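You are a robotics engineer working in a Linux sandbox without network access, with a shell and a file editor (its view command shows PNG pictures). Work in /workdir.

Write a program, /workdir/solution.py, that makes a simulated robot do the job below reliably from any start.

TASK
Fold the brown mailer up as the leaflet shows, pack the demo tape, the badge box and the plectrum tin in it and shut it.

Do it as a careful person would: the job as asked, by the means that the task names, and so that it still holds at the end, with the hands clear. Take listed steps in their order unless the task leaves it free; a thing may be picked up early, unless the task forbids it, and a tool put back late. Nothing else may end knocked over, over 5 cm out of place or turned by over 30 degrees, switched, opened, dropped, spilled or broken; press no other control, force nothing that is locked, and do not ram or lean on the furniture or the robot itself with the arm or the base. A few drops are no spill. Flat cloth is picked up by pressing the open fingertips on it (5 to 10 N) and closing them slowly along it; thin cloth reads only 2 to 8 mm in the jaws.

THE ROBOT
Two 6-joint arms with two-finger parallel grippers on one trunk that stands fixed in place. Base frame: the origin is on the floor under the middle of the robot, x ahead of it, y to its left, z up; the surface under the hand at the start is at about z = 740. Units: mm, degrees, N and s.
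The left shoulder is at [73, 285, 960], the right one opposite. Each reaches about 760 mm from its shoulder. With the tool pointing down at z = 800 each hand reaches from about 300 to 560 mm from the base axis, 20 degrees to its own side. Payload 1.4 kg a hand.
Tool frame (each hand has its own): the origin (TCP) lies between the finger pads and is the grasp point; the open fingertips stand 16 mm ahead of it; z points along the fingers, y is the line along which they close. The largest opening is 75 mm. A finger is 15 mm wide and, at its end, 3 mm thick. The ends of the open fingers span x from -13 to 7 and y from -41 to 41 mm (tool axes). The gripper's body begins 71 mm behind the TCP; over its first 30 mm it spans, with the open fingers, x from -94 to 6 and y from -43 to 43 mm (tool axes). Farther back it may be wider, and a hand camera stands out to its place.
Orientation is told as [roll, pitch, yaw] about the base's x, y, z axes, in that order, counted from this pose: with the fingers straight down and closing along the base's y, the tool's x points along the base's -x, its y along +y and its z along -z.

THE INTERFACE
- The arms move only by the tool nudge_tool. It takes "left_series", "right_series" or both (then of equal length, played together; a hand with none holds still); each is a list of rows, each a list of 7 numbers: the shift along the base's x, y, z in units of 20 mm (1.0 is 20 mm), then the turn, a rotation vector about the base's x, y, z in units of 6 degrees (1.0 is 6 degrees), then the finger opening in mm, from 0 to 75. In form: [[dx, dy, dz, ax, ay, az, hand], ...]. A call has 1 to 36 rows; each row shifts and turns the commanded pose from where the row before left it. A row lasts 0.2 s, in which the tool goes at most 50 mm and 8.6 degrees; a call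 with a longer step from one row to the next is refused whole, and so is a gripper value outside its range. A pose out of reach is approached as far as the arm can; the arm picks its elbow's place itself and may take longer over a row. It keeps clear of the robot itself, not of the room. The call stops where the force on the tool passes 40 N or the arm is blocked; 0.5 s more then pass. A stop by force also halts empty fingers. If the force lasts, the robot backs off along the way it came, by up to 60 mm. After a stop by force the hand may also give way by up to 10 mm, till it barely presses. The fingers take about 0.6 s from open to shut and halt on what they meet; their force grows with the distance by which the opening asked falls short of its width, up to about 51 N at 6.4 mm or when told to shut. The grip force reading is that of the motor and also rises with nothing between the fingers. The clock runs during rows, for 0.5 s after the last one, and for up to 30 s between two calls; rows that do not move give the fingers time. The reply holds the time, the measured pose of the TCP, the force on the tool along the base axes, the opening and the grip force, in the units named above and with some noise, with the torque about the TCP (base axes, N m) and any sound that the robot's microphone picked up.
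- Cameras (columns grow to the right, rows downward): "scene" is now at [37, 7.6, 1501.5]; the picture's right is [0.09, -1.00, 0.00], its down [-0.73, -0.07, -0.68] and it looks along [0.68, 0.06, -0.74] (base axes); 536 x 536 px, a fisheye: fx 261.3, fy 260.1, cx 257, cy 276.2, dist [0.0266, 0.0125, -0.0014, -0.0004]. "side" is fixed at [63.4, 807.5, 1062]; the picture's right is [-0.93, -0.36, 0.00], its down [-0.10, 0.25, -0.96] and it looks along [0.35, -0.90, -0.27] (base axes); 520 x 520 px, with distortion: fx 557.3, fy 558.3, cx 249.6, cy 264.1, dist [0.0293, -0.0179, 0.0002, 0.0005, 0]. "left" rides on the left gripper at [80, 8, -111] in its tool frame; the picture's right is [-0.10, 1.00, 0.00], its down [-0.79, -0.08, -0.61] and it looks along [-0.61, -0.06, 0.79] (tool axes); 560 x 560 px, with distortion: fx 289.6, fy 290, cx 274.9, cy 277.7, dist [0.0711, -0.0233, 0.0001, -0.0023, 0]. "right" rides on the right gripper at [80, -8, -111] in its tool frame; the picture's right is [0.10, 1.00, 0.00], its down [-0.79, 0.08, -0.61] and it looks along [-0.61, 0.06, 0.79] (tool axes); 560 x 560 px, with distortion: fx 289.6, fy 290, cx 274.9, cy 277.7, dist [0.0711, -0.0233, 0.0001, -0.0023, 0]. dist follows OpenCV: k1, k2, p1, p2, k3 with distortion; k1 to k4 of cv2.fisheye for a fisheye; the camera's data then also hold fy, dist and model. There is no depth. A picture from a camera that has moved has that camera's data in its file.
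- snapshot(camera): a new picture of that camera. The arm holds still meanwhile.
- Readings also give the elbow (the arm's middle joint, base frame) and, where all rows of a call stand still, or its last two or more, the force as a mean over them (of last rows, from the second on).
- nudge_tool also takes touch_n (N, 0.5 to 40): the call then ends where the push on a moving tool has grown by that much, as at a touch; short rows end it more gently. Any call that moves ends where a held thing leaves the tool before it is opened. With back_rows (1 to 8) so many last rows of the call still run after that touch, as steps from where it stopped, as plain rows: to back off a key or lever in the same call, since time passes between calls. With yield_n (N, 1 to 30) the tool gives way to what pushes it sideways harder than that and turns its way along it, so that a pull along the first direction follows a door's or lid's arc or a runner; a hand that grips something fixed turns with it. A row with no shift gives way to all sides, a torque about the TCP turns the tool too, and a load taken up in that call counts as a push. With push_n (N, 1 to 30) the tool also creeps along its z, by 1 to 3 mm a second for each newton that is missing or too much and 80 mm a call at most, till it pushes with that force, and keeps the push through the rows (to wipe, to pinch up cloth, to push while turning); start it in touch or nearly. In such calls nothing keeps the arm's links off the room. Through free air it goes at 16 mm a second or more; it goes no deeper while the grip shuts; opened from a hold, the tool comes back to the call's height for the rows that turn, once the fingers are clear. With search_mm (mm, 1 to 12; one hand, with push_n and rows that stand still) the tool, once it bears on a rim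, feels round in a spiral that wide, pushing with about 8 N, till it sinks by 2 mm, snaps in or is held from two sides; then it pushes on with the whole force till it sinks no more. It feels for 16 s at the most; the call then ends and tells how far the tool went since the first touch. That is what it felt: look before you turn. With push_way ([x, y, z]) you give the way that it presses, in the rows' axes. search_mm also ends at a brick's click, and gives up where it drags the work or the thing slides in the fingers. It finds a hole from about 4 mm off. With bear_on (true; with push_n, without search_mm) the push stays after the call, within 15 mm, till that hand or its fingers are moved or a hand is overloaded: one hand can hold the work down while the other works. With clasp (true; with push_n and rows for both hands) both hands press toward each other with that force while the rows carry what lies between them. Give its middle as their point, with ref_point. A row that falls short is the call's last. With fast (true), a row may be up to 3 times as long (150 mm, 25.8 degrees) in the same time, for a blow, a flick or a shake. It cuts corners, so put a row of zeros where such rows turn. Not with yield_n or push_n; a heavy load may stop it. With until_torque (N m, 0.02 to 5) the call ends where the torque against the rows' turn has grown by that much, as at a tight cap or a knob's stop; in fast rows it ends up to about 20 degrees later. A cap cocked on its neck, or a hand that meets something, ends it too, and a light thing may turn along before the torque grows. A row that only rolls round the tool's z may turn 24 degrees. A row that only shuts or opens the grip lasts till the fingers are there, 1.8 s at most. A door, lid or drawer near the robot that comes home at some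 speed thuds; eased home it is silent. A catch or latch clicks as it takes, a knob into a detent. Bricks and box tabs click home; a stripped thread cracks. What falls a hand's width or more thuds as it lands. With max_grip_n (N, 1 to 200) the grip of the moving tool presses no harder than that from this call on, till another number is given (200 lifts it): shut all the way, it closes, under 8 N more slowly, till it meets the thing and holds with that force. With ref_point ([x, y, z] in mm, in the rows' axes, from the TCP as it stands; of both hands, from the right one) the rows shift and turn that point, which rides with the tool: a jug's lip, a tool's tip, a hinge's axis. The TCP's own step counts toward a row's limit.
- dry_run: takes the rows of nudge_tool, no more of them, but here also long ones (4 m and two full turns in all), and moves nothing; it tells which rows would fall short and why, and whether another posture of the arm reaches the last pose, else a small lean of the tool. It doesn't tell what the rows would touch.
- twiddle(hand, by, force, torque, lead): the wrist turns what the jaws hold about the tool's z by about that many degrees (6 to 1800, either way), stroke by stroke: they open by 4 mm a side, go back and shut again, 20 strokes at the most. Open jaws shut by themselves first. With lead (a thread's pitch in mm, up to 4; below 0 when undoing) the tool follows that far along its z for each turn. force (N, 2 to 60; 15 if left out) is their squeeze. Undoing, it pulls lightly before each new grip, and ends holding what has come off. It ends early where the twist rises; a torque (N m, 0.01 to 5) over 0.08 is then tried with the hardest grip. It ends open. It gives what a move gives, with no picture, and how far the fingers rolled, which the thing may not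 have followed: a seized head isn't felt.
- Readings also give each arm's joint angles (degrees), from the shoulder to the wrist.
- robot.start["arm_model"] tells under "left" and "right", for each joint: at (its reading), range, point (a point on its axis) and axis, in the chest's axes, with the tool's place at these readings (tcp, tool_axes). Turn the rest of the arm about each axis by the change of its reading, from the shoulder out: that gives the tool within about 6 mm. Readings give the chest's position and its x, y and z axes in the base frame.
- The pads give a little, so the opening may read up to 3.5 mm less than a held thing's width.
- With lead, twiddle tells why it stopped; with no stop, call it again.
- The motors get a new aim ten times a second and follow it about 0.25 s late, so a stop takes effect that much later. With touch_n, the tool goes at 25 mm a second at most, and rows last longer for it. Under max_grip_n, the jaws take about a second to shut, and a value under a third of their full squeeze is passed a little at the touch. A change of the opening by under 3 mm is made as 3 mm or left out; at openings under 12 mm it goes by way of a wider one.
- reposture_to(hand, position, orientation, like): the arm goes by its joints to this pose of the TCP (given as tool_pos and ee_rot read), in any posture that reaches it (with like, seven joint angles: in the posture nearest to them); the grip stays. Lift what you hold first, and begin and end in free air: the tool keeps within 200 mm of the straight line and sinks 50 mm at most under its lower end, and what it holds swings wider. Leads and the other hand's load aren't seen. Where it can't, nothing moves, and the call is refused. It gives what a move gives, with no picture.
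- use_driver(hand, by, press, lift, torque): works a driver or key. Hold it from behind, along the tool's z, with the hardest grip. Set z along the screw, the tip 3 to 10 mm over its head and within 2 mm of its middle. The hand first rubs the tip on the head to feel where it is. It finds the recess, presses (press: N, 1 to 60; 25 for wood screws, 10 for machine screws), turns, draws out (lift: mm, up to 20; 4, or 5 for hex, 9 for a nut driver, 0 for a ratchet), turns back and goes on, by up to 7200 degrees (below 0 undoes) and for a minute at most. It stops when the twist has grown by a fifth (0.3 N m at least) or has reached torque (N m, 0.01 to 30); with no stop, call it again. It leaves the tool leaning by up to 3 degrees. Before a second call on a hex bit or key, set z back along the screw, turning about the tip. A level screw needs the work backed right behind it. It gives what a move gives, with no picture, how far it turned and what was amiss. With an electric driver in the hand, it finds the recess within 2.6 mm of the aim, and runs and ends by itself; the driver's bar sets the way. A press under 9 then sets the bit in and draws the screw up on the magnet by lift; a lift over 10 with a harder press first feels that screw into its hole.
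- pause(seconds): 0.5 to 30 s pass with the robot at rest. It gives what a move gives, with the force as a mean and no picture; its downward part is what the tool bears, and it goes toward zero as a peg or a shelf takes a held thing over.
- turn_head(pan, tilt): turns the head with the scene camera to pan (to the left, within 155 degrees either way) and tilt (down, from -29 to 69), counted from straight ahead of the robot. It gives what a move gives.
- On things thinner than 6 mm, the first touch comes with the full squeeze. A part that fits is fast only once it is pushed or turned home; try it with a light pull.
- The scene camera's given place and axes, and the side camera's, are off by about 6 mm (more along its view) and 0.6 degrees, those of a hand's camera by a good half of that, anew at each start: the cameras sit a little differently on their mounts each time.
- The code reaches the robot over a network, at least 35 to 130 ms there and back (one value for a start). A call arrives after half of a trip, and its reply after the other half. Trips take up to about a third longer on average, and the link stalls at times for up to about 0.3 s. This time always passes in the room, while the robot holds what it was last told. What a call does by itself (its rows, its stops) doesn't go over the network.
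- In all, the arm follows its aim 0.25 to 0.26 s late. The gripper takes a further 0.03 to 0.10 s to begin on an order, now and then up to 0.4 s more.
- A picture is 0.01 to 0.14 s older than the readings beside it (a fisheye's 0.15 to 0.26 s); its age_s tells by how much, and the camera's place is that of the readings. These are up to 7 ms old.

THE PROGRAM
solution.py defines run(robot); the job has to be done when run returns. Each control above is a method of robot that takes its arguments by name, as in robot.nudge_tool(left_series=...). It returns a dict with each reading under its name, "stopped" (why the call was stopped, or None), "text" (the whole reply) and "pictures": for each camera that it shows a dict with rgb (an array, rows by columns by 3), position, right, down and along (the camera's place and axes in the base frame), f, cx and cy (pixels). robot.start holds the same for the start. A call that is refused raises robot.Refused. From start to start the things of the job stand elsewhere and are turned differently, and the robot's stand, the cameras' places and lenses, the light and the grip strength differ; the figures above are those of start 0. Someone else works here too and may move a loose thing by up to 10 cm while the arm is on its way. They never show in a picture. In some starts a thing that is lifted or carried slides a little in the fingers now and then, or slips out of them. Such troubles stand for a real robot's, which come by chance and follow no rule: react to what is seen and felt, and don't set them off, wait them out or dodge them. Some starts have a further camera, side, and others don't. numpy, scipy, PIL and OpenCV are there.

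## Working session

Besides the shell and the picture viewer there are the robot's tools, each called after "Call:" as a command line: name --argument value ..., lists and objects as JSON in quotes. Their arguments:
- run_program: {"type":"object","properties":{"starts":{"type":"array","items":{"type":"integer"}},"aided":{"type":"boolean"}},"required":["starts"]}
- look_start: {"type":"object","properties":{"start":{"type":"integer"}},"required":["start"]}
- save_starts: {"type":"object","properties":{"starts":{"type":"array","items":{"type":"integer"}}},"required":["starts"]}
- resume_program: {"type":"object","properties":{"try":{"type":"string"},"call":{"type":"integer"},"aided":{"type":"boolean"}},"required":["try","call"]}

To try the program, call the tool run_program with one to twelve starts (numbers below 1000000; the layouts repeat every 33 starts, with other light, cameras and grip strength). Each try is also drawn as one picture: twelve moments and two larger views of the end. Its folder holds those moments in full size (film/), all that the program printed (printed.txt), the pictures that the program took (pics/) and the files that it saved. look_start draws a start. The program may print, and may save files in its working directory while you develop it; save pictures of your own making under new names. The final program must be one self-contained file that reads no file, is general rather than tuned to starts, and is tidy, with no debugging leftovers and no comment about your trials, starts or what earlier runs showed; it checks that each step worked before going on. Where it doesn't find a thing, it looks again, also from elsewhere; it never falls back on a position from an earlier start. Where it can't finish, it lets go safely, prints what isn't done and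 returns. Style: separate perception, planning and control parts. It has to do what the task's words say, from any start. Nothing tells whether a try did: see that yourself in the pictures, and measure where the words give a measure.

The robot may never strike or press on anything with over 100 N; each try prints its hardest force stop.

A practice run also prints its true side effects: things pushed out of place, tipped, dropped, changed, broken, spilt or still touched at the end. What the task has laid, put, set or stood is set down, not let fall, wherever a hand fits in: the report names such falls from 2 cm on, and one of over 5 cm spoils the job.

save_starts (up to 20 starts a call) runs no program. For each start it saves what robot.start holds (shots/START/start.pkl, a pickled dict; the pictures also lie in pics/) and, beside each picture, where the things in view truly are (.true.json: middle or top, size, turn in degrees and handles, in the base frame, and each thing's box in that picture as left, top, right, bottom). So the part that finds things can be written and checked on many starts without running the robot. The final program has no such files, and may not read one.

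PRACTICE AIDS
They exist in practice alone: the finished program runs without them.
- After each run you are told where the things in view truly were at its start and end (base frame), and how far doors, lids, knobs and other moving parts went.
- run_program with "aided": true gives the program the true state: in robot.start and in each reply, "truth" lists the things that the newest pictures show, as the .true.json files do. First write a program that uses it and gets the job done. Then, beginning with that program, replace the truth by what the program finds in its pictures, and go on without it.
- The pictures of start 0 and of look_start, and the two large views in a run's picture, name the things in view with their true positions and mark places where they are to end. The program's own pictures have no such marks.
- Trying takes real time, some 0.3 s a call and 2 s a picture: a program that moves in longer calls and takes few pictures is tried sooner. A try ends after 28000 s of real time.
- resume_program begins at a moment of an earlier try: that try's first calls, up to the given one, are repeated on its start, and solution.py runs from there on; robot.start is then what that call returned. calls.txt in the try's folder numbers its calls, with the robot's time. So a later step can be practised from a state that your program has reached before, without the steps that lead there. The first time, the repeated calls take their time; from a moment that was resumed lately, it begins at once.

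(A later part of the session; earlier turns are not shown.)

```bash
cd /workdir && ls && wc -l src/* && cat mk.sh && ls runs 2>/dev/null | tail -5; ls -d 0* | tail -12
```

```text
__pycache__
dev
last.sh
lg.sh
log.txt
mk.sh
pics
runs
shots
show.sh
sm.sh
solution.py
src
start0
tmp
tools
   307 src/a_geometry.py
   514 src/b_see.py
   736 src/c_plan.py
   187 src/d_control.py
   523 src/e_job.py
  2267 total
# usage: sh mk.sh [FIX=True STOP=None RESUME=None ...]   |   sh mk.sh final
cd /workdir; cat src/[a-e]_*.py > solution.py
if [ "$1" != final ]; then cat dev/hook.py >> solution.py; printf 'FIX=True\nSTOP=None\nRESUME=None\n' >> solution.py; for a in "$@"; do echo "$a" >> solution.py; done; fi
python3 -m py_compile solution.py; wc -l solution.py
094_start13
094_start15
094_start17
094_start19
094_start20ls: cannot access '0*': No such file or directory
```

```bash
cd /workdir && cat src/e_job.py
```

```text
# ======================================================================================
# The job: each step is tried, looked at and, if need be, tried again
# ======================================================================================


class Job:
    TRIES = 3

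    def __init__(self, robot):
        self.body = Body(robot)
        self.arms = self.body.arms
        self.mailer, self.items, self.side = None, {}, 1
        self.outcomes, self.locked = [], set()

    def steps(self):
        walls = {-1: 'left', 1: 'right'}
        return [('find the mailer', self.find_bearings),
                ('make room for it', self.make_room),
                ('fold the front wall', self.fold_front),
                ('fold the back wall', self.fold_back),
                *((f'turn the {name} ears in', partial(self.fold_ears, s)) for s, name in reversed(walls.items())),
                *((f'roll the {name} wall', partial(self.fold_side, s)) for s, name in walls.items()),
                *((f'pack the {name}', partial(self.pack, name)) for name in BERTHS),
                *((f'fold the {name} wing', partial(self.fold_wing, s)) for s, name in walls.items()),
                ('fold the tuck flap', self.fold_flap),
                ('shut the lid', self.shut)]

    # Moving about

    def play(self, hand, *phases, **options):
        for ways in phases:
            self.body.move({hand: ways}, **options)

    def room(self, hand, but=None):
        mailers = [self.mailer, *self.outcomes] if self.mailer else []
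        items = [item for name, item in self.items.items() if name != but]
        return Room(mailers, items, self.arms[OTHER[hand]].balls())

    def routed(self, hand, ways):
        """These ways, with a route through free air to the first of them."""
        return self.room(hand).route(hand, self.arms[hand].here(), ways[0]) + ways[1:]

    def visit(self, hand, ways, **options):
        self.play(hand, self.routed(hand, ways), **options)

    def pose_both(self, pose):
        routes = {hand: self.routed(hand, [pose(hand)]) for hand in SIDE}
        self.body.move(routes)
        for hand, route in routes.items():
            if len(route) > 4:
                self.arms[hand].get_in_step()

    def bear_down(self, hand, ways):
        """Play ways that end in a lasting push. Where the robot takes that for being blocked, push less."""
        self.play(hand, ways[:-1], settle=0)
        for share in (1, 0.82, 0.66):
            with suppress(Trouble):
                return self.play(hand, [ways[-1].but(force=share * ways[-1].force)])
        raise Trouble(f'the {hand} hand cannot bear down')

    def expect_grip(self, hand, least, what):
        if self.arms[hand].width < least:
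            raise Trouble(f'the {hand} hand has no hold of the {what}')

    def pinch(self, hand, way, what, opening=50):
        self.visit(hand, [way.back(60, opening=opening), way.but(step=15)])
        self.play(hand, [way.but(opening=0, rows=1)], settle=2)
        self.expect_grip(hand, 1.2, what)

    def let_go(self, hand, opening=50):
        here = self.arms[hand].here()
        self.play(hand, [here.but(rows=2), here.but(opening=opening, rows=3), here.back(60, opening=opening)], settle=0)

    def lift_off(self, hand):
        here = self.arms[hand].here()
        self.play(hand, [here.but(rows=2), here.raised(850)], settle=0)

    def back_out(self):
        """Free both hands from whatever they were at."""
        for hand, arm in self.arms.items():
            if self.room(hand).clearance(hand, arm.here(), arm.width) > 25:
                continue
            here = arm.here().but(opening=min(arm.width + 25, 75) if arm.width > 0.8 else 0)
            for out in (here.back(60), here.back(25).but(50 * UP), here.but(60 * UP)):
                with suppress(Trouble):
                    self.play(hand, [here.but(rows=4), out.but(step=12)], max_grip_n=200)
                    break

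    # Looking

    def survey(self, ranges=None):
        """Stand back and read the mailer's place, and the creases in ranges, from three sides."""
        self.pose_both(watching)
        guesses = [guess.bent({'base': 0}) for guess in (*self.outcomes, self.mailer)]
        guesses += [guess.fallen_back() for guess in guesses if guess.angles['back'] > 45]
        fit = read_mailer(guesses, [self.body.view(name) for name in ('scene', *SIDE)], ranges or {})
        if fit.share < FAIR_FIT:
            self.pose_both(stowed)
            fit = read_mailer(guesses, [self.body.view('scene')], ranges or {})
        if fit.share < FAIR_FIT:
            raise Trouble('the mailer cannot be made out')
        self.mailer, self.outcomes = fit.mailer, []

    def glance(self, *hands):
        """Check the mailer's place while the hands are at work on it."""
        fit = read_mailer([self.mailer], [self.body.view(name) for name in ('scene', *hands)], {})
        if fit.share >= GOOD_FIT:
            distance, turn = offset_from(fit.mailer, (*self.mailer.pos[:2], self.mailer.yaw))
            self.mailer = self.mailer.placed(*fit.mailer.pos[:2], fit.mailer.yaw)
            if distance > 20 or turn > 10:
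                raise Trouble('the mailer has moved')

    def locate(self, name):
        """Find a thing on the table: with the head's camera, else with the hands' from several places."""
        self.pose_both(stowed)
        item = find_item(self.body.view('scene'), name)
        own = BERTHS[name].hand
        for hand, pose in ((hand, pose) for hand in (own, OTHER[own]) for pose in searching(hand)):
            if item:
                break
            self.body.move({hand: self.routed(hand, [pose]), OTHER[hand]: self.routed(OTHER[hand], [stowed(OTHER[hand])])})
            item = find_item(self.body.view(hand), name)
        if not item:
            raise Trouble(f'the {name} is not to be seen')
        self.items[name] = item

    def find_blank(self):
        self.pose_both(stowed)
        scene = self.body.view('scene')
        rough, _ = find_mailer(scene, Mailer(400, 0, 0), range(0, 360, 4), 1000)
        fit = fit_outline(rough, [scene], [(8, 0.6)], (30, 6))
        return scene, fit.mailer if fit.share >= FAIR_FIT else None

    def find_bearings(self):
        """Find the flat blank, and use it as a chart to learn where the hands and the cameras truly are."""
        self.body.call('turn_head', pan=0, tilt=62)
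        (scene, blank), shots = self.find_blank(), []
        for attempt in range(self.TRIES + 1):
            if blank is None:
                self.body.call('turn_head', pan=0, tilt=58 - 3 * attempt)
                scene, blank = self.find_blank()
                continue
            self.mailer = blank
            self.items = {name: item for name in SIZES if (item := find_item(scene, name))}
            for hand, arm in self.arms.items():
                for view in calibration_views(hand, blank.pos, 13, attempt):
                    self.visit(hand, [view])
                    shots.append(arm.shot(self.body.camera(hand)))
                self.visit(hand, [stowed(hand)])
            scene, blank = self.find_blank()
            if blank is None or max(offset_from(blank, (*self.mailer.pos[:2], self.mailer.yaw))) > 2:
                shots = []
                continue
            errors, exact, count = calibrate(blank, shots)
            if count >= 6:
                break
        else:
            raise Trouble('the flat blank cannot be made out')
        head = locate_camera(scene, exact).cameras[0]
        self.mailer, self.body.head_pose, self.body.table_edge = exact, (head.pos, head.R), near_edge(head)
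        for hand, arm in self.arms.items():
            self.body.tints[hand] = np.median([shot.camera.tint for shot in shots if shot.hand == hand], 0)
            arm.errors = errors[hand]
            arm.rebase()

    # Trying

    def achieve(self, done, attempt, look, tries=TRIES):
        """Make attempts, and look after each, till a thing is done."""
        for _ in range(tries):
            if done():
                return
            try:
                attempt()
            except Trouble as trouble:
                print(f'Starting over: {trouble}.')
                self.back_out()
            look()
        if not done():
            raise Trouble(f'it did not work in {tries} attempts')

    def achieve_fold(self, attempt, ranges, least, prepare):
        """Fold till the first crease in ranges rests at the least angle or more."""
        def prepared_attempt():
            prepare()
            attempt()
        crease = next(iter(ranges))
        self.achieve(lambda: self.mailer.angles[crease] >= least, prepared_attempt, lambda: self.survey(ranges))

    def expect(self, *shapes):
        """Note the angles that the mailer may have after the stroke that now begins."""
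        self.outcomes = [self.mailer.bent(angles) for angles in shapes]

    def is_at(self, station, distance, turn):
        return np.less((*offset_from(self.mailer, station), -self.mailer.angles['base']), (distance, turn, 8)).all()

    # The things to pack

    def close_in(self, plan):
        """Look at a thing from ever closer. Returns the plan for where it truly stands, or None if it has moved."""
        name = plan.item.name
        for stage in range(len(plan.looks)):
            self.play(plan.hand, [plan.looks[stage]] if stage else self.routed(plan.hand, plan.looks[:1]))
            seen = find_item(self.body.view(plan.hand), name, near=plan.item.foot)
            if seen is None:
                raise Trouble(f'the {name} is not where it was')
            self.items[name], turn = seen, wrap(seen.yaw - plan.item.yaw, 180)
            if np.linalg.norm(seen.foot - plan.item.foot) > 15 or abs(turn) > 15:
                self.play(plan.hand, plan.looks[:1], settle=0)
                return None
            plan = plan.from_place(replace(seen, yaw=plan.item.yaw + turn))
        return plan

    def pick_up(self, name, plan_for):
        """Take a thing, and return the plan that it is held for."""
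        for _ in range(self.TRIES):
            plan = plan_for(self.items[name])
            if plan is None:
                raise Trouble(f'there is no way to take the {name} where it stands')
            if plan := self.close_in(plan):
                break
        else:
            raise Trouble(f'the {name} keeps moving')
        self.play(plan.hand, plan.take, settle=2)
        if self.arms[plan.hand].finger()[2] > plan.grip.p[2] + 8:
            raise Trouble(f'the fingers have landed on the {name}')
        self.play(plan.hand, [plan.grip.but(opening=min(plan.width + 14, 75), rows=3)], settle=0)
        self.play(plan.hand, [plan.grip.but(opening=0, rows=1)], settle=9, max_grip_n=25)
        self.expect_grip(plan.hand, plan.width - 6, name)
        return plan

    def carry(self, name, plan_for):
        plan = self.pick_up(name, plan_for)
        arm = self.arms[plan.hand]
        least = arm.width - 6
        try:
            for ways in (plan.lift, plan.track, plan.lower):
                self.play(plan.hand, ways, carrying=True)
                self.expect_grip(plan.hand, least, name)
        except Trouble:
            if arm.width > least:
                self.play(plan.hand, plan.way_back(arm.here()), carrying=True)
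            raise
        self.items[name] = plan.goal
        self.play(plan.hand, plan.leave, max_grip_n=200)
        return plan

    def park(self, name, swept):
        """Bring a thing to where it is out of the way and handy for packing."""
        def parked():
            item = self.items[name]
            return out_of_the_way(item, swept) and plan_packing(item, Mailer(*WallHold.STATION))

        def plan_for(item):
            spots = parking_spots(item, [other for other in self.items.values() if other.name != name], swept)
            return plan_parking(item, spots, self.room(BERTHS[name].hand, but=name))

        self.achieve(parked, lambda: self.carry(name, plan_for), lambda: self.locate(name), 4)

    def make_room(self):
        self.side = 1 if abs(wrap(self.mailer.yaw)) <= 90 else -1
        for name in BERTHS:
            self.locate(name)
        path = [slid(self.mailer, flat_station(self.side), share) for share in np.linspace(0, 1, 9)]
        swept = np.vstack([mailer_points(blank) for blank in path])
        for name in sorted(BERTHS, key=lambda name: -abs(self.items[name].foot[1])):
            self.park(name, swept)
        self.survey()

    def pack(self, name):
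        def packed():
            return (abs(self.mailer.local(self.items[name].foot)[:2]) < (80, 52)).all()

        def attempt():
            self.park(name, mailer_points(self.mailer))
            self.bring_box(WallHold.STATION)
            plan = self.carry(name, lambda item: plan_packing(item, self.mailer))
            self.play(plan.hand, plan.exit, settle=0)

        def look():
            self.survey()
            self.visit('right', [peering(self.mailer)])
            inside = seen_in_box(self.body.view('right'), name, self.mailer)
            self.visit('right', [watching('right')], settle=0)
            if inside:
                self.items[name] = BERTHS[name].item(name, self.mailer)
            else:
                self.locate(name)

        self.achieve(packed, attempt, look, 4)

    # The mailer

    def bring_blank(self):
        def shove():
            stroke = Shove(self.mailer, station, self.body.table_edge)
            self.body.move({hand: self.routed(hand, ways) for hand, ways in stroke.approach.items()})
            for ways, result in stroke.stages:
                self.outcomes = [result]
                self.body.move(ways, settle=0)
                lags = {hand: (ways[hand][-1].p - arm.finger()) * (1, 1, 0) for hand, arm in self.arms.items()}
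                if max(map(np.linalg.norm, lags.values())) > 45:
                    break
            if further := stroke.catch_up(ways, lags):
                self.body.move(further)
            self.body.move({hand: stroke.leave(arm.here()) for hand, arm in self.arms.items()})

        station = flat_station(self.side)
        self.achieve(lambda: self.is_at(station, 22, 8), shove, self.survey, 14)

    def bring_box(self, station, distance=12, turn=4):
        def drag():
            stroke = Drag(self.mailer, station)
            self.visit(OTHER[stroke.hand], [stowed(OTHER[stroke.hand])], settle=0)
            self.pinch(stroke.hand, stroke.grip, 'front wall')
            self.outcomes = [stroke.result]
            self.play(stroke.hand, stroke.track, settle=2)
            self.mailer = stroke.result
            self.let_go(stroke.hand)

        self.achieve(lambda: self.is_at(station, distance, turn), drag, self.survey, 6)

    def fold_front(self):
        def attempt():
            hand, holder = HAND_AT[self.side], HAND_AT[-self.side]
            self.bear_down(holder, self.routed(holder, FrontFold(self.mailer, self.side).hold))
            self.glance(holder, hand)
            stroke = FrontFold(self.mailer, self.side, next(forces))
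            self.visit(hand, stroke.approach, settle=0)
            for _ in range(6 if self.mailer.angles['front'] < 15 else 0):
                self.play(hand, stroke.catch)
                self.play(hand, stroke.lift, settle=0)
                caught = stroke.edge_caught(self.arms[hand].finger(stroke.lift[-1].pad))
                self.play(hand, stroke.lower if caught else stroke.start_over, settle=0)
                if caught:
                    break
            self.expect({'front': 89, **dict.fromkeys(ears, -25)})
            self.play(hand, *stroke.fold)
            self.body.wait(3)
            self.play(hand, stroke.leave)
            self.lift_off(holder)

        forces, ears = iter((19, 21, 24)), {('front ear', s): (-48, 12) for s in BOX_SIDES}
        self.achieve_fold(attempt, {'front': (0, 108), **ears}, 80, self.bring_blank)

    def fold_back(self):
        def attempt():
            hand, holder = HAND_AT[-self.side], HAND_AT[self.side]
            self.pinch(holder, BackFold(self.mailer, self.side).anchor, 'front wall')
            self.mailer = self.mailer.placed(*BackFold.station(self.side))
            stroke = BackFold(self.mailer, self.side)
            self.body.move({holder: stroke.tip_up, hand: self.routed(hand, stroke.approach)})
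            self.play(hand, stroke.scoop)
            self.play(holder, stroke.set_down, settle=0)
            self.bear_down(holder, self.routed(holder, stroke.hold))
            self.glance(holder)
            stroke = BackFold(self.mailer, self.side)
            self.expect({'back': 76, 'lid': -44, **{('back ear', s): -8 for s in BOX_SIDES}})
            self.play(hand, stroke.take, settle=2)
            self.expect_grip(hand, 1.2, 'lid')
            self.play(hand, *stroke.fold)
            self.lift_off(holder)
            self.visit(holder, [watching(holder)], settle=0)
            self.play(hand, *stroke.overfold)
            self.body.wait(4)
            self.play(hand, stroke.ease)
            self.let_go(hand)

        self.achieve_fold(attempt, {'back': (0, 96), 'lid': (-72, 24)}, 62,
                          lambda: self.bring_box(BackFold.station(self.side), 80, 30))

    def fold_ears(self, side):
        def attempt():
            hand, holder = HAND_AT[side], HAND_AT[-side]
            self.bear_down(holder, self.routed(holder, EarFold(self.mailer, 'front', side).hold))
            self.glance(hand)
            todo = [wall for wall in ('front', 'back') if self.mailer.angles[wall + ' ear', side] < 72]
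            self.expect(dict.fromkeys(ranges, 89))
            for wall in todo:
                stroke = EarFold(self.mailer, wall, side)
                self.visit(hand, stroke.approach)
                self.play(hand, stroke.take, settle=2)
                self.expect_grip(hand, 1.2, wall + ' ear')
                self.play(hand, stroke.fold)
                self.body.wait(3)
                self.play(hand, stroke.ease)
                self.play(hand, stroke.leave, settle=0)
            self.lift_off(holder)

        def prepared_attempt():
            self.bring_box(box_station(370))
            attempt()

        ranges = {('front ear', side): (-36, 108), ('back ear', side): (-12, 108)}
        self.achieve(lambda: min(self.mailer.angles[ear] for ear in ranges) >= 72, prepared_attempt,
                     lambda: self.survey(ranges))

    def seat_tabs(self, hand, stroke, opening):
        """Squeeze a rolled wall, ease the grip toward an opening and push. Returns the count of clicks so far."""
        self.play(hand, stroke.squeeze, settle=2, max_grip_n=200)
        tight = self.arms[hand].width
        self.play(hand, stroke.ease(opening), max_grip_n=6)
        if self.arms[hand].width > tight + 0.35:
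            self.play(hand, *stroke.push_home(opening))
        return self.body.clicks

    def fold_side(self, side):
        def attempt():
            hand, holder = HAND_AT[side], HAND_AT[-side]
            self.bring_box(box_station(385))
            stroke = SideFold(self.mailer, side)
            self.pinch(holder, stroke.anchor, 'far side', 40)
            self.body.move({holder: stroke.tip_up, hand: self.routed(hand, stroke.approach)})
            self.play(hand, stroke.scoop)
            self.play(holder, stroke.set_down, settle=0)
            self.mailer = self.mailer.bent({'back': 88})
            self.glance(holder)
            stroke, clicks = SideFold(self.mailer, side), self.body.clicks
            self.expect({**dict.fromkeys(ranges, 90), 'front': 88}, dict(zip(ranges, (50, 50, 65))))
            self.play(hand, *stroke.fold)
            if not stroke.dipped(self.arms[hand].finger(stroke.pad)):
                raise Trouble('the inner wall does not go into the box')
            self.play(hand, stroke.gather, settle=0)
            if any(self.seat_tabs(hand, stroke, opening) > clicks for opening in (0, 12, 0, 12, 0)):
                self.locked.add(side)
            self.play(hand, stroke.leave, settle=0, max_grip_n=200)
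            self.visit(hand, [watching(hand)], settle=0)
            self.let_go(holder, 35)

        ranges = {('outer', side): (0, 96), ('top', side): (0, 96), ('inner', side): (0, 120)}
        self.achieve(lambda: side in self.locked and self.mailer.angles['outer', side] > 75, attempt,
                     lambda: self.survey({**ranges, 'back': (66, 96)}))

    @contextmanager
    def wall_held(self, side, as_stop=False):
        hand, hold = HAND_AT[side], WallHold(self.mailer, side, as_stop)
        self.visit(hand, hold.approach)
        self.play(hand, hold.take)
        self.expect_grip(hand, 5, 'side wall')
        self.mailer = hold.result
        self.bear_down(hand, hold.hold)
        self.glance(OTHER[hand])
        yield
        self.play(hand, hold.leave, settle=0)

    def raise_lid(self, side):
        def attempt():
            with self.wall_held(-side):
                stroke = LidLift(self.mailer, side, next(tops))
                self.expect({'lid': -2})
                self.visit(HAND_AT[side], stroke.approach)
                self.play(HAND_AT[side], stroke.push)
                self.body.wait(2)
                self.play(HAND_AT[side], stroke.leave)

        tops = iter((17, 23, 29))
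        self.achieve_fold(attempt, {'lid': (-60, 24)}, -14, lambda: self.bring_box(WallHold.STATION, 25, 8))

    def fold_wing(self, side):
        def attempt():
            with self.wall_held(-side, as_stop=True):
                stroke = WingFold(self.mailer, side)
                self.expect({('wing', side): 92})
                self.visit(HAND_AT[side], stroke.approach)
                self.play(HAND_AT[side], *stroke.fold)
                self.body.wait(3)
                self.play(HAND_AT[side], stroke.leave)

        self.achieve_fold(attempt, {('wing', side): (-12, 108), 'lid': (-42, 30)}, 80, lambda: self.raise_lid(side))

    def fold_flap(self):
        def attempt():
            with self.wall_held(-1):
                stroke = FlapFold(self.mailer, 1)
                self.expect({'flap': 60})
                self.visit(HAND_AT[1], stroke.approach)
                self.play(HAND_AT[1], stroke.take, settle=2)
                self.expect_grip(HAND_AT[1], 1.2, 'tuck flap')
                self.play(HAND_AT[1], *stroke.fold)
                self.body.wait(2)
                self.play(HAND_AT[1], stroke.ease)
                self.let_go(HAND_AT[1], 40)

        self.achieve_fold(attempt, {'flap': (0, 96), 'lid': (-42, 30)}, 42,
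                          lambda: self.bring_box(WallHold.STATION, 25, 8))

    def shut(self):
        def attempt():
            hand, holder = HAND_AT[1], HAND_AT[-1]
            self.bear_down(holder, self.routed(holder, Closing(self.mailer, 1).hold))
            self.glance(hand)
            stroke = Closing(self.mailer, 1)
            self.expect({'lid': 90, 'flap': 92}, {'lid': 45, 'flap': 70})
            self.visit(hand, stroke.approach)
            self.play(hand, *stroke.swing, *stroke.tuck)
            self.body.move({hand: stroke.spread, holder: stroke.unhold})
            self.play(hand, *stroke.press, settle=2)
            self.play(hand, stroke.leave)
            self.body.wait(3)

        self.achieve_fold(attempt, {'lid': (-24, 90), 'flap': (30, 108)}, 84,
                          lambda: self.bring_box(WallHold.STATION, 15, 6))

    def stand_clear(self):
        with suppress(Trouble):
            self.back_out()
            self.pose_both(stowed)


def run(robot):
    job = Job(robot)
    steps = job.steps()
    try:
        while steps:
            steps[0][1]()
            steps.pop(0)
    except Trouble as trouble:
        print(f'Giving up: {trouble}. Not done:', '; '.join(name for name, _ in steps) + '.')
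    else:
        print('The mailer is folded, packed and shut.')
    job.stand_clear()
```

```bash
cd /workdir && cat src/c_plan.py | sed -n 1,380p
```

```text
# ======================================================================================
# Planning: free moves, and the strokes that push, fold and carry
# ======================================================================================


@dataclass
class Way:
    """A pose for the fingertips, and how to get there.

    With pad (1 or -1) the pose is that of the finger on this side of the tool's y. On the way the hand comes to
    exert the torque and the force, the latter at the point `at` if that is given. step is in mm a row.
    """
    p: np.ndarray
    R: np.ndarray
    opening: float = None
    force: np.ndarray = field(default_factory=ZERO.copy)
    torque: np.ndarray = field(default_factory=ZERO.copy)
    at: np.ndarray = None
    pad: float = 0
    step: float = 30
    rows: int = None

    def but(self, shift=ZERO, **changes):
        return replace(self, p=self.p + shift, **changes)

    def back(self, distance, **changes):
        return self.but(-distance * self.R[:, 2], **changes)

    def raised(self, height):
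        return self.but(max(height - self.p[2], 0) * UP)

    def centred(self):
        """The same pose, told by the middle between the fingertips."""
        return self.but(-self.pad * self.opening / 2 * self.R[:, 1], pad=0) if self.pad else self


def pad_toward(R, way):
    """Which finger of a tool stands toward this way."""
    return np.sign(R[:, 1] @ way)


def leaning(angle, toward, upright=UP):
    c, n = cos_sin(angle)
    return c * upright + n * toward


def at_ease(hand, p, tilt):
    """The pose at p with the fingers down, tilted away from the shoulder."""
    return Way(vec(*p), rot_z(heading(p - shoulder(hand))) @ rot_y(-tilt) @ TOOL_DOWN)


def leeway(hand, *ways):
    """How freely an arm takes these poses: degrees to a joint's limit, or mm from the hand to the robot's stand."""
    def one(way):
        x, _, z, radius = hand_balls(way.p - way.R @ TIP, way.R, 75).T
        return min(reach_margin(hand, way.p, way.R), (np.maximum(x - STAND_FRONT, z - STAND_TOP) - radius).min())
    return min(one(way.centred()) for way in ways)


def sight_past_stand(way, item):
    """By how many mm the hand's camera, in this pose, sees all of a thing past the edge of the robot's stand."""
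    eye, nearest = way.p + way.R @ EYE, item.at(ITEM_POINTS)[:, 0].min()
    return max(eye[0], np.interp(STAND_TOP + 23, (TABLE, eye[2]), (nearest, eye[0]))) - STAND_FRONT - 16


def stowed(hand):
    """Out of the head camera's view of the table."""
    return at_ease(hand, vec(330, 400 * SIDE[hand], 1100), 30)


def watching(hand):
    """With the hand's camera on the middle of the table."""
    return Way(vec(380, 240 * SIDE[hand], 980), tool_axes(vec(0, 0.78 * SIDE[hand], 0.62), vec(-1, 0, 0)))


def peering(box):
    """With the right hand's camera looking down into the box."""
    return Way(box.at('base', 40, -30, 190), tool_axes(box.way('base', 0.25, 0, 1), box.way('base', 0.3, -1)))


def searching(hand):
    """Poses from which a hand's camera sees its half of the table from several sides."""
    spots = [at_ease(hand, vec(x, y * SIDE[hand], 960), tilt) for x, y, tilt in ((400, 480, 5), (440, 180, 10))]
    return [spot.but(R=spot.R @ rot_z(roll)) for spot in spots for roll in (0, 80, -80)]


def calibration_views(hand, centre, count, seed):
    """Varied poses, well above the table, in which the hand's camera looks at a spot; near ones follow each other."""
    random, views = np.random.default_rng(seed), []
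    while len(views) < count:
        p = random.uniform((300, -60, 850), (520, 260, 900)) * (1, SIDE[hand], 1)
        lean, camera = (rot_z(angle)[:, 0] for angle in random.uniform(0, 360, 2))
        R = tool_axes(leaning(random.uniform(0, 65), lean), camera)
        eye, sight = p + R @ EYE, R @ (-0.61, 0, 0.79)
        if sight[2] > -0.6 or eye[2] < 880 or eye[0] < 200 or (p + R @ (-95, 0, -64))[2] < 840:
            continue
        if np.linalg.norm(eye + sight * (TABLE - eye[2]) / sight[2] - centre) < 110 and reach_margin(hand, p, R) > 12:
            views.append(Way(p, R, 75))
    ordered = [stowed(hand)]
    while views:
        distances = [abs(posture(hand, view) - posture(hand, ordered[-1])).max() for view in views]
        ordered.append(views.pop(np.argmin(distances)))
    return ordered[1:]


def posture(hand, way):
    return inverse(hand, way.p - way.R @ TIP, way.R, stretch=True)


def glide(hand, start, end, straight):
    """Poses a row apart, in which the joints turn evenly; with straight the fingertips keep to a line."""
    first, last = posture(hand, start), posture(hand, end)
    count = 1 + int(max(np.linalg.norm(end.p - start.p) / 40, np.linalg.norm(last - first) / 8))
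    ways = []
    for share in np.arange(1, count) / count:
        p, R = forward(hand, first + share * (last - first))
        ways.append(Way(start.p + share * (end.p - start.p) if straight else p + R @ TIP, R, rows=1))
    return ways + [Way(end.p, end.R, rows=1)]


PANEL_POINTS = {name: np.vstack([np.argwhere(raster[::9, ::9])[:, ::-1] * 9 - Rim.RASTER, PANELS[name][3]])
                for name, raster in RIM.rasters.items()}
ITEM_POINTS = np.mgrid[-0.5:0.5:9j, -0.5:0.5:5j, 0.3:1:4j].reshape(3, -1).T
LEAFLET = 675


def mailer_points(mailer):
    frames = {name: mailer.frame(name) for name in PANELS}
    return np.vstack([p + PANEL_POINTS[name] @ R[:, :2].T for name, (R, p) in frames.items()])


class Room:
    """What an arm keeps clear of: the table, the leaflet at its back, the work and the balls of the other arm."""

    def __init__(self, mailers, items, balls):
        points = [*map(mailer_points, mailers), *(item.at(ITEM_POINTS) for item in items)]
        self.work, self.balls = cKDTree(np.vstack([ZERO, *points])), balls

    def clearance(self, hand, way, opening):
        balls = arm_balls(hand, posture(hand, way), opening)
        centres = balls[:, :3]
        gaps = (self.work.query(centres)[0], centres[:, 2] - TABLE,
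                np.maximum(LEAFLET - centres[:, 0], centres[:, 2] - 1000),
                (cdist(centres, self.balls[:, :3]) - self.balls[:, 3]).min(1))
        return (np.min(gaps, 0) - balls[:, 3]).min()

    def risk(self, hand, path, opening):
        """Zero for a path that keeps its distance, or at least gains it as it leaves its ends."""
        gaps = np.array([self.clearance(hand, way, opening) for way in path])
        leeways = np.array([leeway(hand, way) for way in path])
        rows = np.arange(len(path))
        wanted = np.minimum(np.minimum(gaps[0] + 4 * rows, gaps[-1] + 4 * rows[::-1]), 20) - 2
        cramped = np.maximum(min(leeways[0], leeways[-1], 4) - leeways, 0)
        return (np.maximum(wanted - gaps, 0) ** 2).sum() + 100 * cramped.sum()

    def route(self, hand, start, end):
        """Ways that lead through free air from one pose to another."""
        opening = start.opening if end.opening is None else end.opening
        end = end.but(opening=opening).centred()
        aside = at_ease(hand, vec(340, 330 * SIDE[hand], 980), 15)
        detours = [[], *([start.raised(height), end.raised(height)] for height in (860, 930, 1000, 1060)), [aside],
                   [start.raised(930), aside, end.raised(930)], [start.back(60), aside, end.back(60)]]
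        best, least = None, np.inf
        for detour, straight in itertools.product(detours, (True, False)):
            knots = [start, *detour, end]
            path = [way for a, b in zip(knots, knots[1:]) for way in glide(hand, a, b, straight)]
            risk = self.risk(hand, [start, *path], max(start.opening, opening))
            if risk < least:
                best, least = path, risk
            if least == 0:
                break
        best[len(best) // 3].opening = opening
        return best + best[-1:]


def pressing(spot, force):
    """Come down on a spot with shut fingers and hold it down."""
    return [spot.but(100 * UP, opening=0), spot.but(10 * UP), spot.but(step=4), spot.but(force=-force * UP, rows=5)]


def flat_station(side):
    """Where the blank lies while its long walls are folded: its front toward the hand at that side."""
    return 370, -105 * side, -90 + 87 * side


def box_station(x):
    """Where the box stands from then on: its front toward the robot."""
    return x, 0, -90


def offset_from(mailer, station):
    """Distance and turn by which the mailer is off a station."""
    return np.linalg.norm(mailer.pos[:2] - station[:2]), abs(wrap(mailer.yaw - station[2]))


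def slid(blank, station, share):
    """The flat blank on its way to a station: it gets there before it has turned all the way."""
    return blank.placed(*blank.toward(station, min(1.6 * share, 1)).pos[:2], blank.toward(station, share).yaw)


class Shove:
    """Two fingertips bear on the flat blank and slide it toward a station."""
    SPOTS = [(0, -88), (0, 180), (0, 262), *((s * x, y) for s in BOX_SIDES for x, y in ((60, -88), (125, 0), (200, 0)))]

    def __init__(self, blank, station, table_edge):
        self.blank, self.station, self.nearest = blank, station, max(table_edge, 240)
        choices = itertools.product(itertools.permutations(self.SPOTS, 2), (1, 0.7, 0.45, 0.25))
        spots, share = max(choices, key=lambda choice: self.rating(*choice))
        distance, turn = offset_from(slid(blank, station, share), (*blank.pos[:2], blank.yaw))
        shares = np.linspace(0, share, 3 + int(max(distance / 10, turn / 4)))
        tracks = {hand: [self.finger(hand, spot, s) for s in shares] for hand, spot in zip(SIDE, spots)}
        self.approach = {hand: pressing(track[0], 8) for hand, track in tracks.items()}
        self.stages = []
        for stage in np.array_split(np.arange(1, len(shares)), 1 + len(shares) // 7):
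            ways = {hand: [track[k].but(force=5 * unit(track[k].p - track[k - 1].p + 1e-6) - 8 * UP, rows=1)
                           for k in stage] for hand, track in tracks.items()}
            self.stages.append((ways, slid(blank, station, shares[stage[-1]])))

    @staticmethod
    def catch_up(ways, lags):
        """Further ways for those fingers that friction has held back a little."""
        return {hand: [ways[hand][-1].but(lag, rows=5)] for hand, lag in lags.items() if 14 < np.linalg.norm(lag) < 35}

    @staticmethod
    def leave(here):
        return [here.but(force=-8 * UP, rows=2), here.but(15 * UP, step=8), here.but(90 * UP)]

    def finger(self, hand, spot, share):
        p = slid(self.blank, self.station, share).at('base', *spot, CARD / 2)
        return at_ease(hand, p, np.interp(np.linalg.norm((p - shoulder(hand))[:2]), (400, 600), (4, 35)))

    def rating(self, spots, share):
        worst = 20
        for s in (0, share / 2, share):
            a, b = (self.finger(hand, spot, s) for hand, spot in zip(SIDE, spots))
            worst = min(worst, leeway('left', a, a.but(100 * UP)), leeway('right', b, b.but(100 * UP)),
                        (min(a.p[0], b.p[0]) - self.nearest) / 2, (a.p[1] - b.p[1] - 150) / 4)
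        return worst + 30 * share + math.dist(*spots) / 40 if worst > 6 else worst - 100


class FrontFold:
    """A pad catches the front wall's cut edge and lifts it; the shut fingers then get under it and fold it over."""
    HEIGHT = 73

    def __init__(self, blank, side, force=19):
        self.blank, self.x = blank, -30 * side
        self.outward, self.camera = blank.way('base', 0, -1), blank.way('base', -side, 0)
        self.hinge = blank.at('base', self.x, -56.5, -CARD / 2)
        holder = tool_axes(leaning(40, blank.way('base', -0.25 * side, 1)), vec(-1, 0, 0))
        self.hold = pressing(Way(blank.at('base', -self.x, 8, CARD / 2), holder), 22)
        edge, under = self.edge, self.under
        self.approach = [edge(0, 14, height=80, opening=75)]
        self.catch = [edge(0, 14, height=14, step=20), edge(0, 12, height=-1.5, step=5),
                      edge(0, 0, 3, -1.5, height=-1.5, step=6), edge(0, 0, 7, -2, height=-1, rows=2)]
        self.lift = [edge(8.25 * k, 0, 7, min(1.8 * k, 4.5), rows=1) for k in (1, 2, 3, 4)]
        self.lower = [edge(20, 0, 4.9, 2.2, rows=1), edge(8, 0, 2.3, rows=1), edge(8, 16, rows=2)]
        self.start_over = [edge(33, 16, rows=2)]
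        self.fold = [[edge(27, 22), under(24, 100, 50, opening=0, rows=6), under(5, 88, 55, step=15),
                      under(7, 62, 55, step=8)],
                     [under(*key, rows=2) for key in ((20, 58, 55, 1), (35, 55, 55, 2.5), (50, 55, 50, 3.5),
                                                      (70, 55, 45, 4), (90, 55, 40, 4))],
                     [under(angle, 55, 38, 4, rows=2) for angle in (110, 130, 145)],
                     [under(152, 55, 38, 12, rows=3), under(157, 55, 38, force, rows=3)]]
        self.leave = [under(angle, 55, 38, push, rows=2) for angle, push in ((140, 4), (115, 1), (90, 0), (70, 0))]
        self.leave.append(under(70, 100, 38))

    def tool(self, lean):
        return tool_axes(leaning(lean, self.outward), self.camera)

    def edge(self, angle, gap, push=0.0, lift=0.0, height=0.0, **how):
        radial, R = leaning(90 - angle, self.outward), self.tool(10)
        return Way(self.hinge + (self.HEIGHT + gap) * radial + height * UP, R, pad=pad_toward(R, self.outward),
                   force=lift * leaning(-angle, self.outward) - push * radial, **how)

    def under(self, angle, radius, lean, force=0.0, **how):
        wall = self.blank.bent({'front': angle})
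        return Way(wall.at('front', self.x, -56.5 - radius, -4), self.tool(lean),
                   force=force * wall.way('front', 0, 0, 1), **how)

    def edge_caught(self, pad):
        """Whether the pad, which now is at this place, has stayed on the edge."""
        return np.linalg.norm(pad - self.hinge) > self.HEIGHT - 13


class BackFold:
    """One hand tips the blank by its front wall so that the other gets a finger under the lid and takes hold of it.

    That hand then folds the back wall over while the first one holds the base down.
    """

    def __init__(self, mailer, side):
        self.mailer, self.side = mailer, side
        self.hold = pressing(Way(mailer.at('base', 0, -20, CARD / 2), tool_axes(
            leaning(10, mailer.way('base', -1.15 * side, -1)), mailer.way('base', -side, 0))), 22)
        self.R = self.on_lid(45, 0).R
        self.pad = pad_toward(self.R, -UP)
        anchor = self.anchor = self.on_front(mailer)
        self.tip_up = [anchor.but(step=15), self.on_front(mailer.tipped(('outer', side), 12)).but(force=UP, rows=4)]
        self.set_down = [anchor.but(rows=4), anchor.but(rows=1), anchor.but(opening=50, rows=3), anchor.but(60 * UP)]
        self.approach = [self.under(275, 90, opening=75)]
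        self.scoop = [self.under(262, 22), self.under(255, 13, step=8), self.under(205, 13, step=15)]
        self.take = [*(self.on_lid(angle, 0.35 * angle).but(R=self.R, pad=self.pad) for angle in (10, 22)),
                     self.bend(35, 12).but(pad=self.pad), self.bend(38, 10).but(pad=self.pad, opening=0, rows=5)]
        self.fold = [[self.bend(*key)] for key in ((55, -5, 1), (75, -24, 2), (95, -46, 3), (110, -62, 3),
                                                   (122, -74, 1))]
        self.overfold = [[self.bend(*key)] for key in ((130, -90, 0), (140, -76, 4), (146, -70, 8))]
        self.ease = [self.on_lid(*key).but(force=-2 * UP) for key in ((130, -66), (110, -58), (85, -48))]

    @staticmethod
    def station(side):
        return 410, -95 * side, -90 + 68 * side

    def on_front(self, mailer):
        return Way(*mailer.pinch('front', (-20 * self.side, -104.5), (-0.2 * self.side, -1), (-self.side, 0)))

    def on_lid(self, back, lid):
        c, n = cos_sin(35)
        shape = self.mailer.bent({'back': back, 'lid': lid})
        return Way(*shape.pinch('lid', (-104 * self.side, 197), (-self.side * n, c), (-self.side, 0)))

    def under(self, y, height, **how):
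        return Way(self.mailer.at('lid', -100 * self.side, y, height - CARD / 2), self.R, pad=self.pad, **how)

    def bend(self, back, lid, down=0):
        """The grip on the lid at these angles, with the load that both creases take there."""
        shape = self.mailer.bent({'back': back, 'lid': lid})
        lid_moment = np.clip(0.004 * lid, -0.2, 0.2)
        push = (min(0.004 * back + 0.03, 0.22) - lid_moment) / 0.073
        if back <= 115:
            force = push * shape.way('back', 0, 0, 1) - down * shape.way('back', 0, 1)
        else:
            force = -(push / cos_sin(180 - back)[0] + down) * UP
        return self.on_lid(back, lid).but(force=force, torque=lid_moment * shape.way('base', 1, 0),
                                          at=shape.at('back', -90 * self.side, 129.5))


class Drag:
    """A hand takes the standing front wall beside its notch, stands the mailer flat and draws it toward a station."""

    def __init__(self, mailer, station):
        self.mailer, self.station = mailer, station
        choices = itertools.product(itertools.product(SIDE, (1, -1), (0, -20, 20)), (1, 0.75, 0.5, 0.3))
        grip, share = max(choices, key=lambda choice: self.rating(*choice))
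        self.hand, self.grip, self.result = grip[0], self.held(grip, 0), self.moved(share)
        count = 2 + int((share * offset_from(mailer, station)[1] - mailer.angles['base']) / 10)
        self.track = [self.held(grip, share * k / count).but(force=0.5 * UP, step=15) for k in range(1, count + 1)]

    def moved(self, share):
        rest, angles = max(1 - share / 0.3, 0), self.mailer.angles
        return self.mailer.toward(self.station, share).bent({'base': rest * angles['base'],
                                                             'front': 87 + rest * (angles['front'] - 87)})

    def held(self, grip, share):
        (_, camera, lean), moved = grip, self.moved(share)
        c, n = cos_sin(lean)
        p, R = moved.pinch('front', (-24 * camera, -104.5), (n, -c), (camera, 0))
        return Way(p, rotation(moved.way('base', -0.75 * moved.angles['base'], 0)) @ R)

    def rating(self, grip, share):
        first, middle, last = (self.held(grip, s) for s in (0, share / 2, share))
        worst = leeway(grip[0], first.back(60), first, middle, last, last.back(60))
        return min(worst, 25) + 30 * share - abs(grip[2]) / 10 if worst > 8 else worst - 100


class EarFold:
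    """A hand takes an ear by its faces, from above, and turns it in; the other holds the far side flap down."""

    def __init__(self, mailer, wall, side):
        self.mailer, self.wall, self.side, self.ear = mailer, wall, side, (wall + ' ear', side)
        self.hold = pressing(Way(mailer.at('base', -200 * side, -20, CARD / 2),
                                 tool_axes(mailer.way('base', -0.2 * side, -0.1, 1), vec(-1, 0, 0))), 18)
        self.toward_wall, self.lean, upright = {'front': (-1, 10, 88), 'back': (1, 22, 90)}[wall]
        now = mailer.angles[self.ear]
        grip = self.held(max(now, 15), upright)
        around = Way(self.held(now, mailer.angles[wall], 108).p, grip.R)
        self.approach = [around.but(70 * UP, opening=40), around.but(step=15)]
        self.take = [grip.but(rows=4), grip.but(opening=16, rows=2), grip.but(opening=0, rows=2)]
        self.fold = [self.held(angle, upright).but(rows=1) for angle in np.linspace(max(now, 15), 152, 21)[1:]]
```

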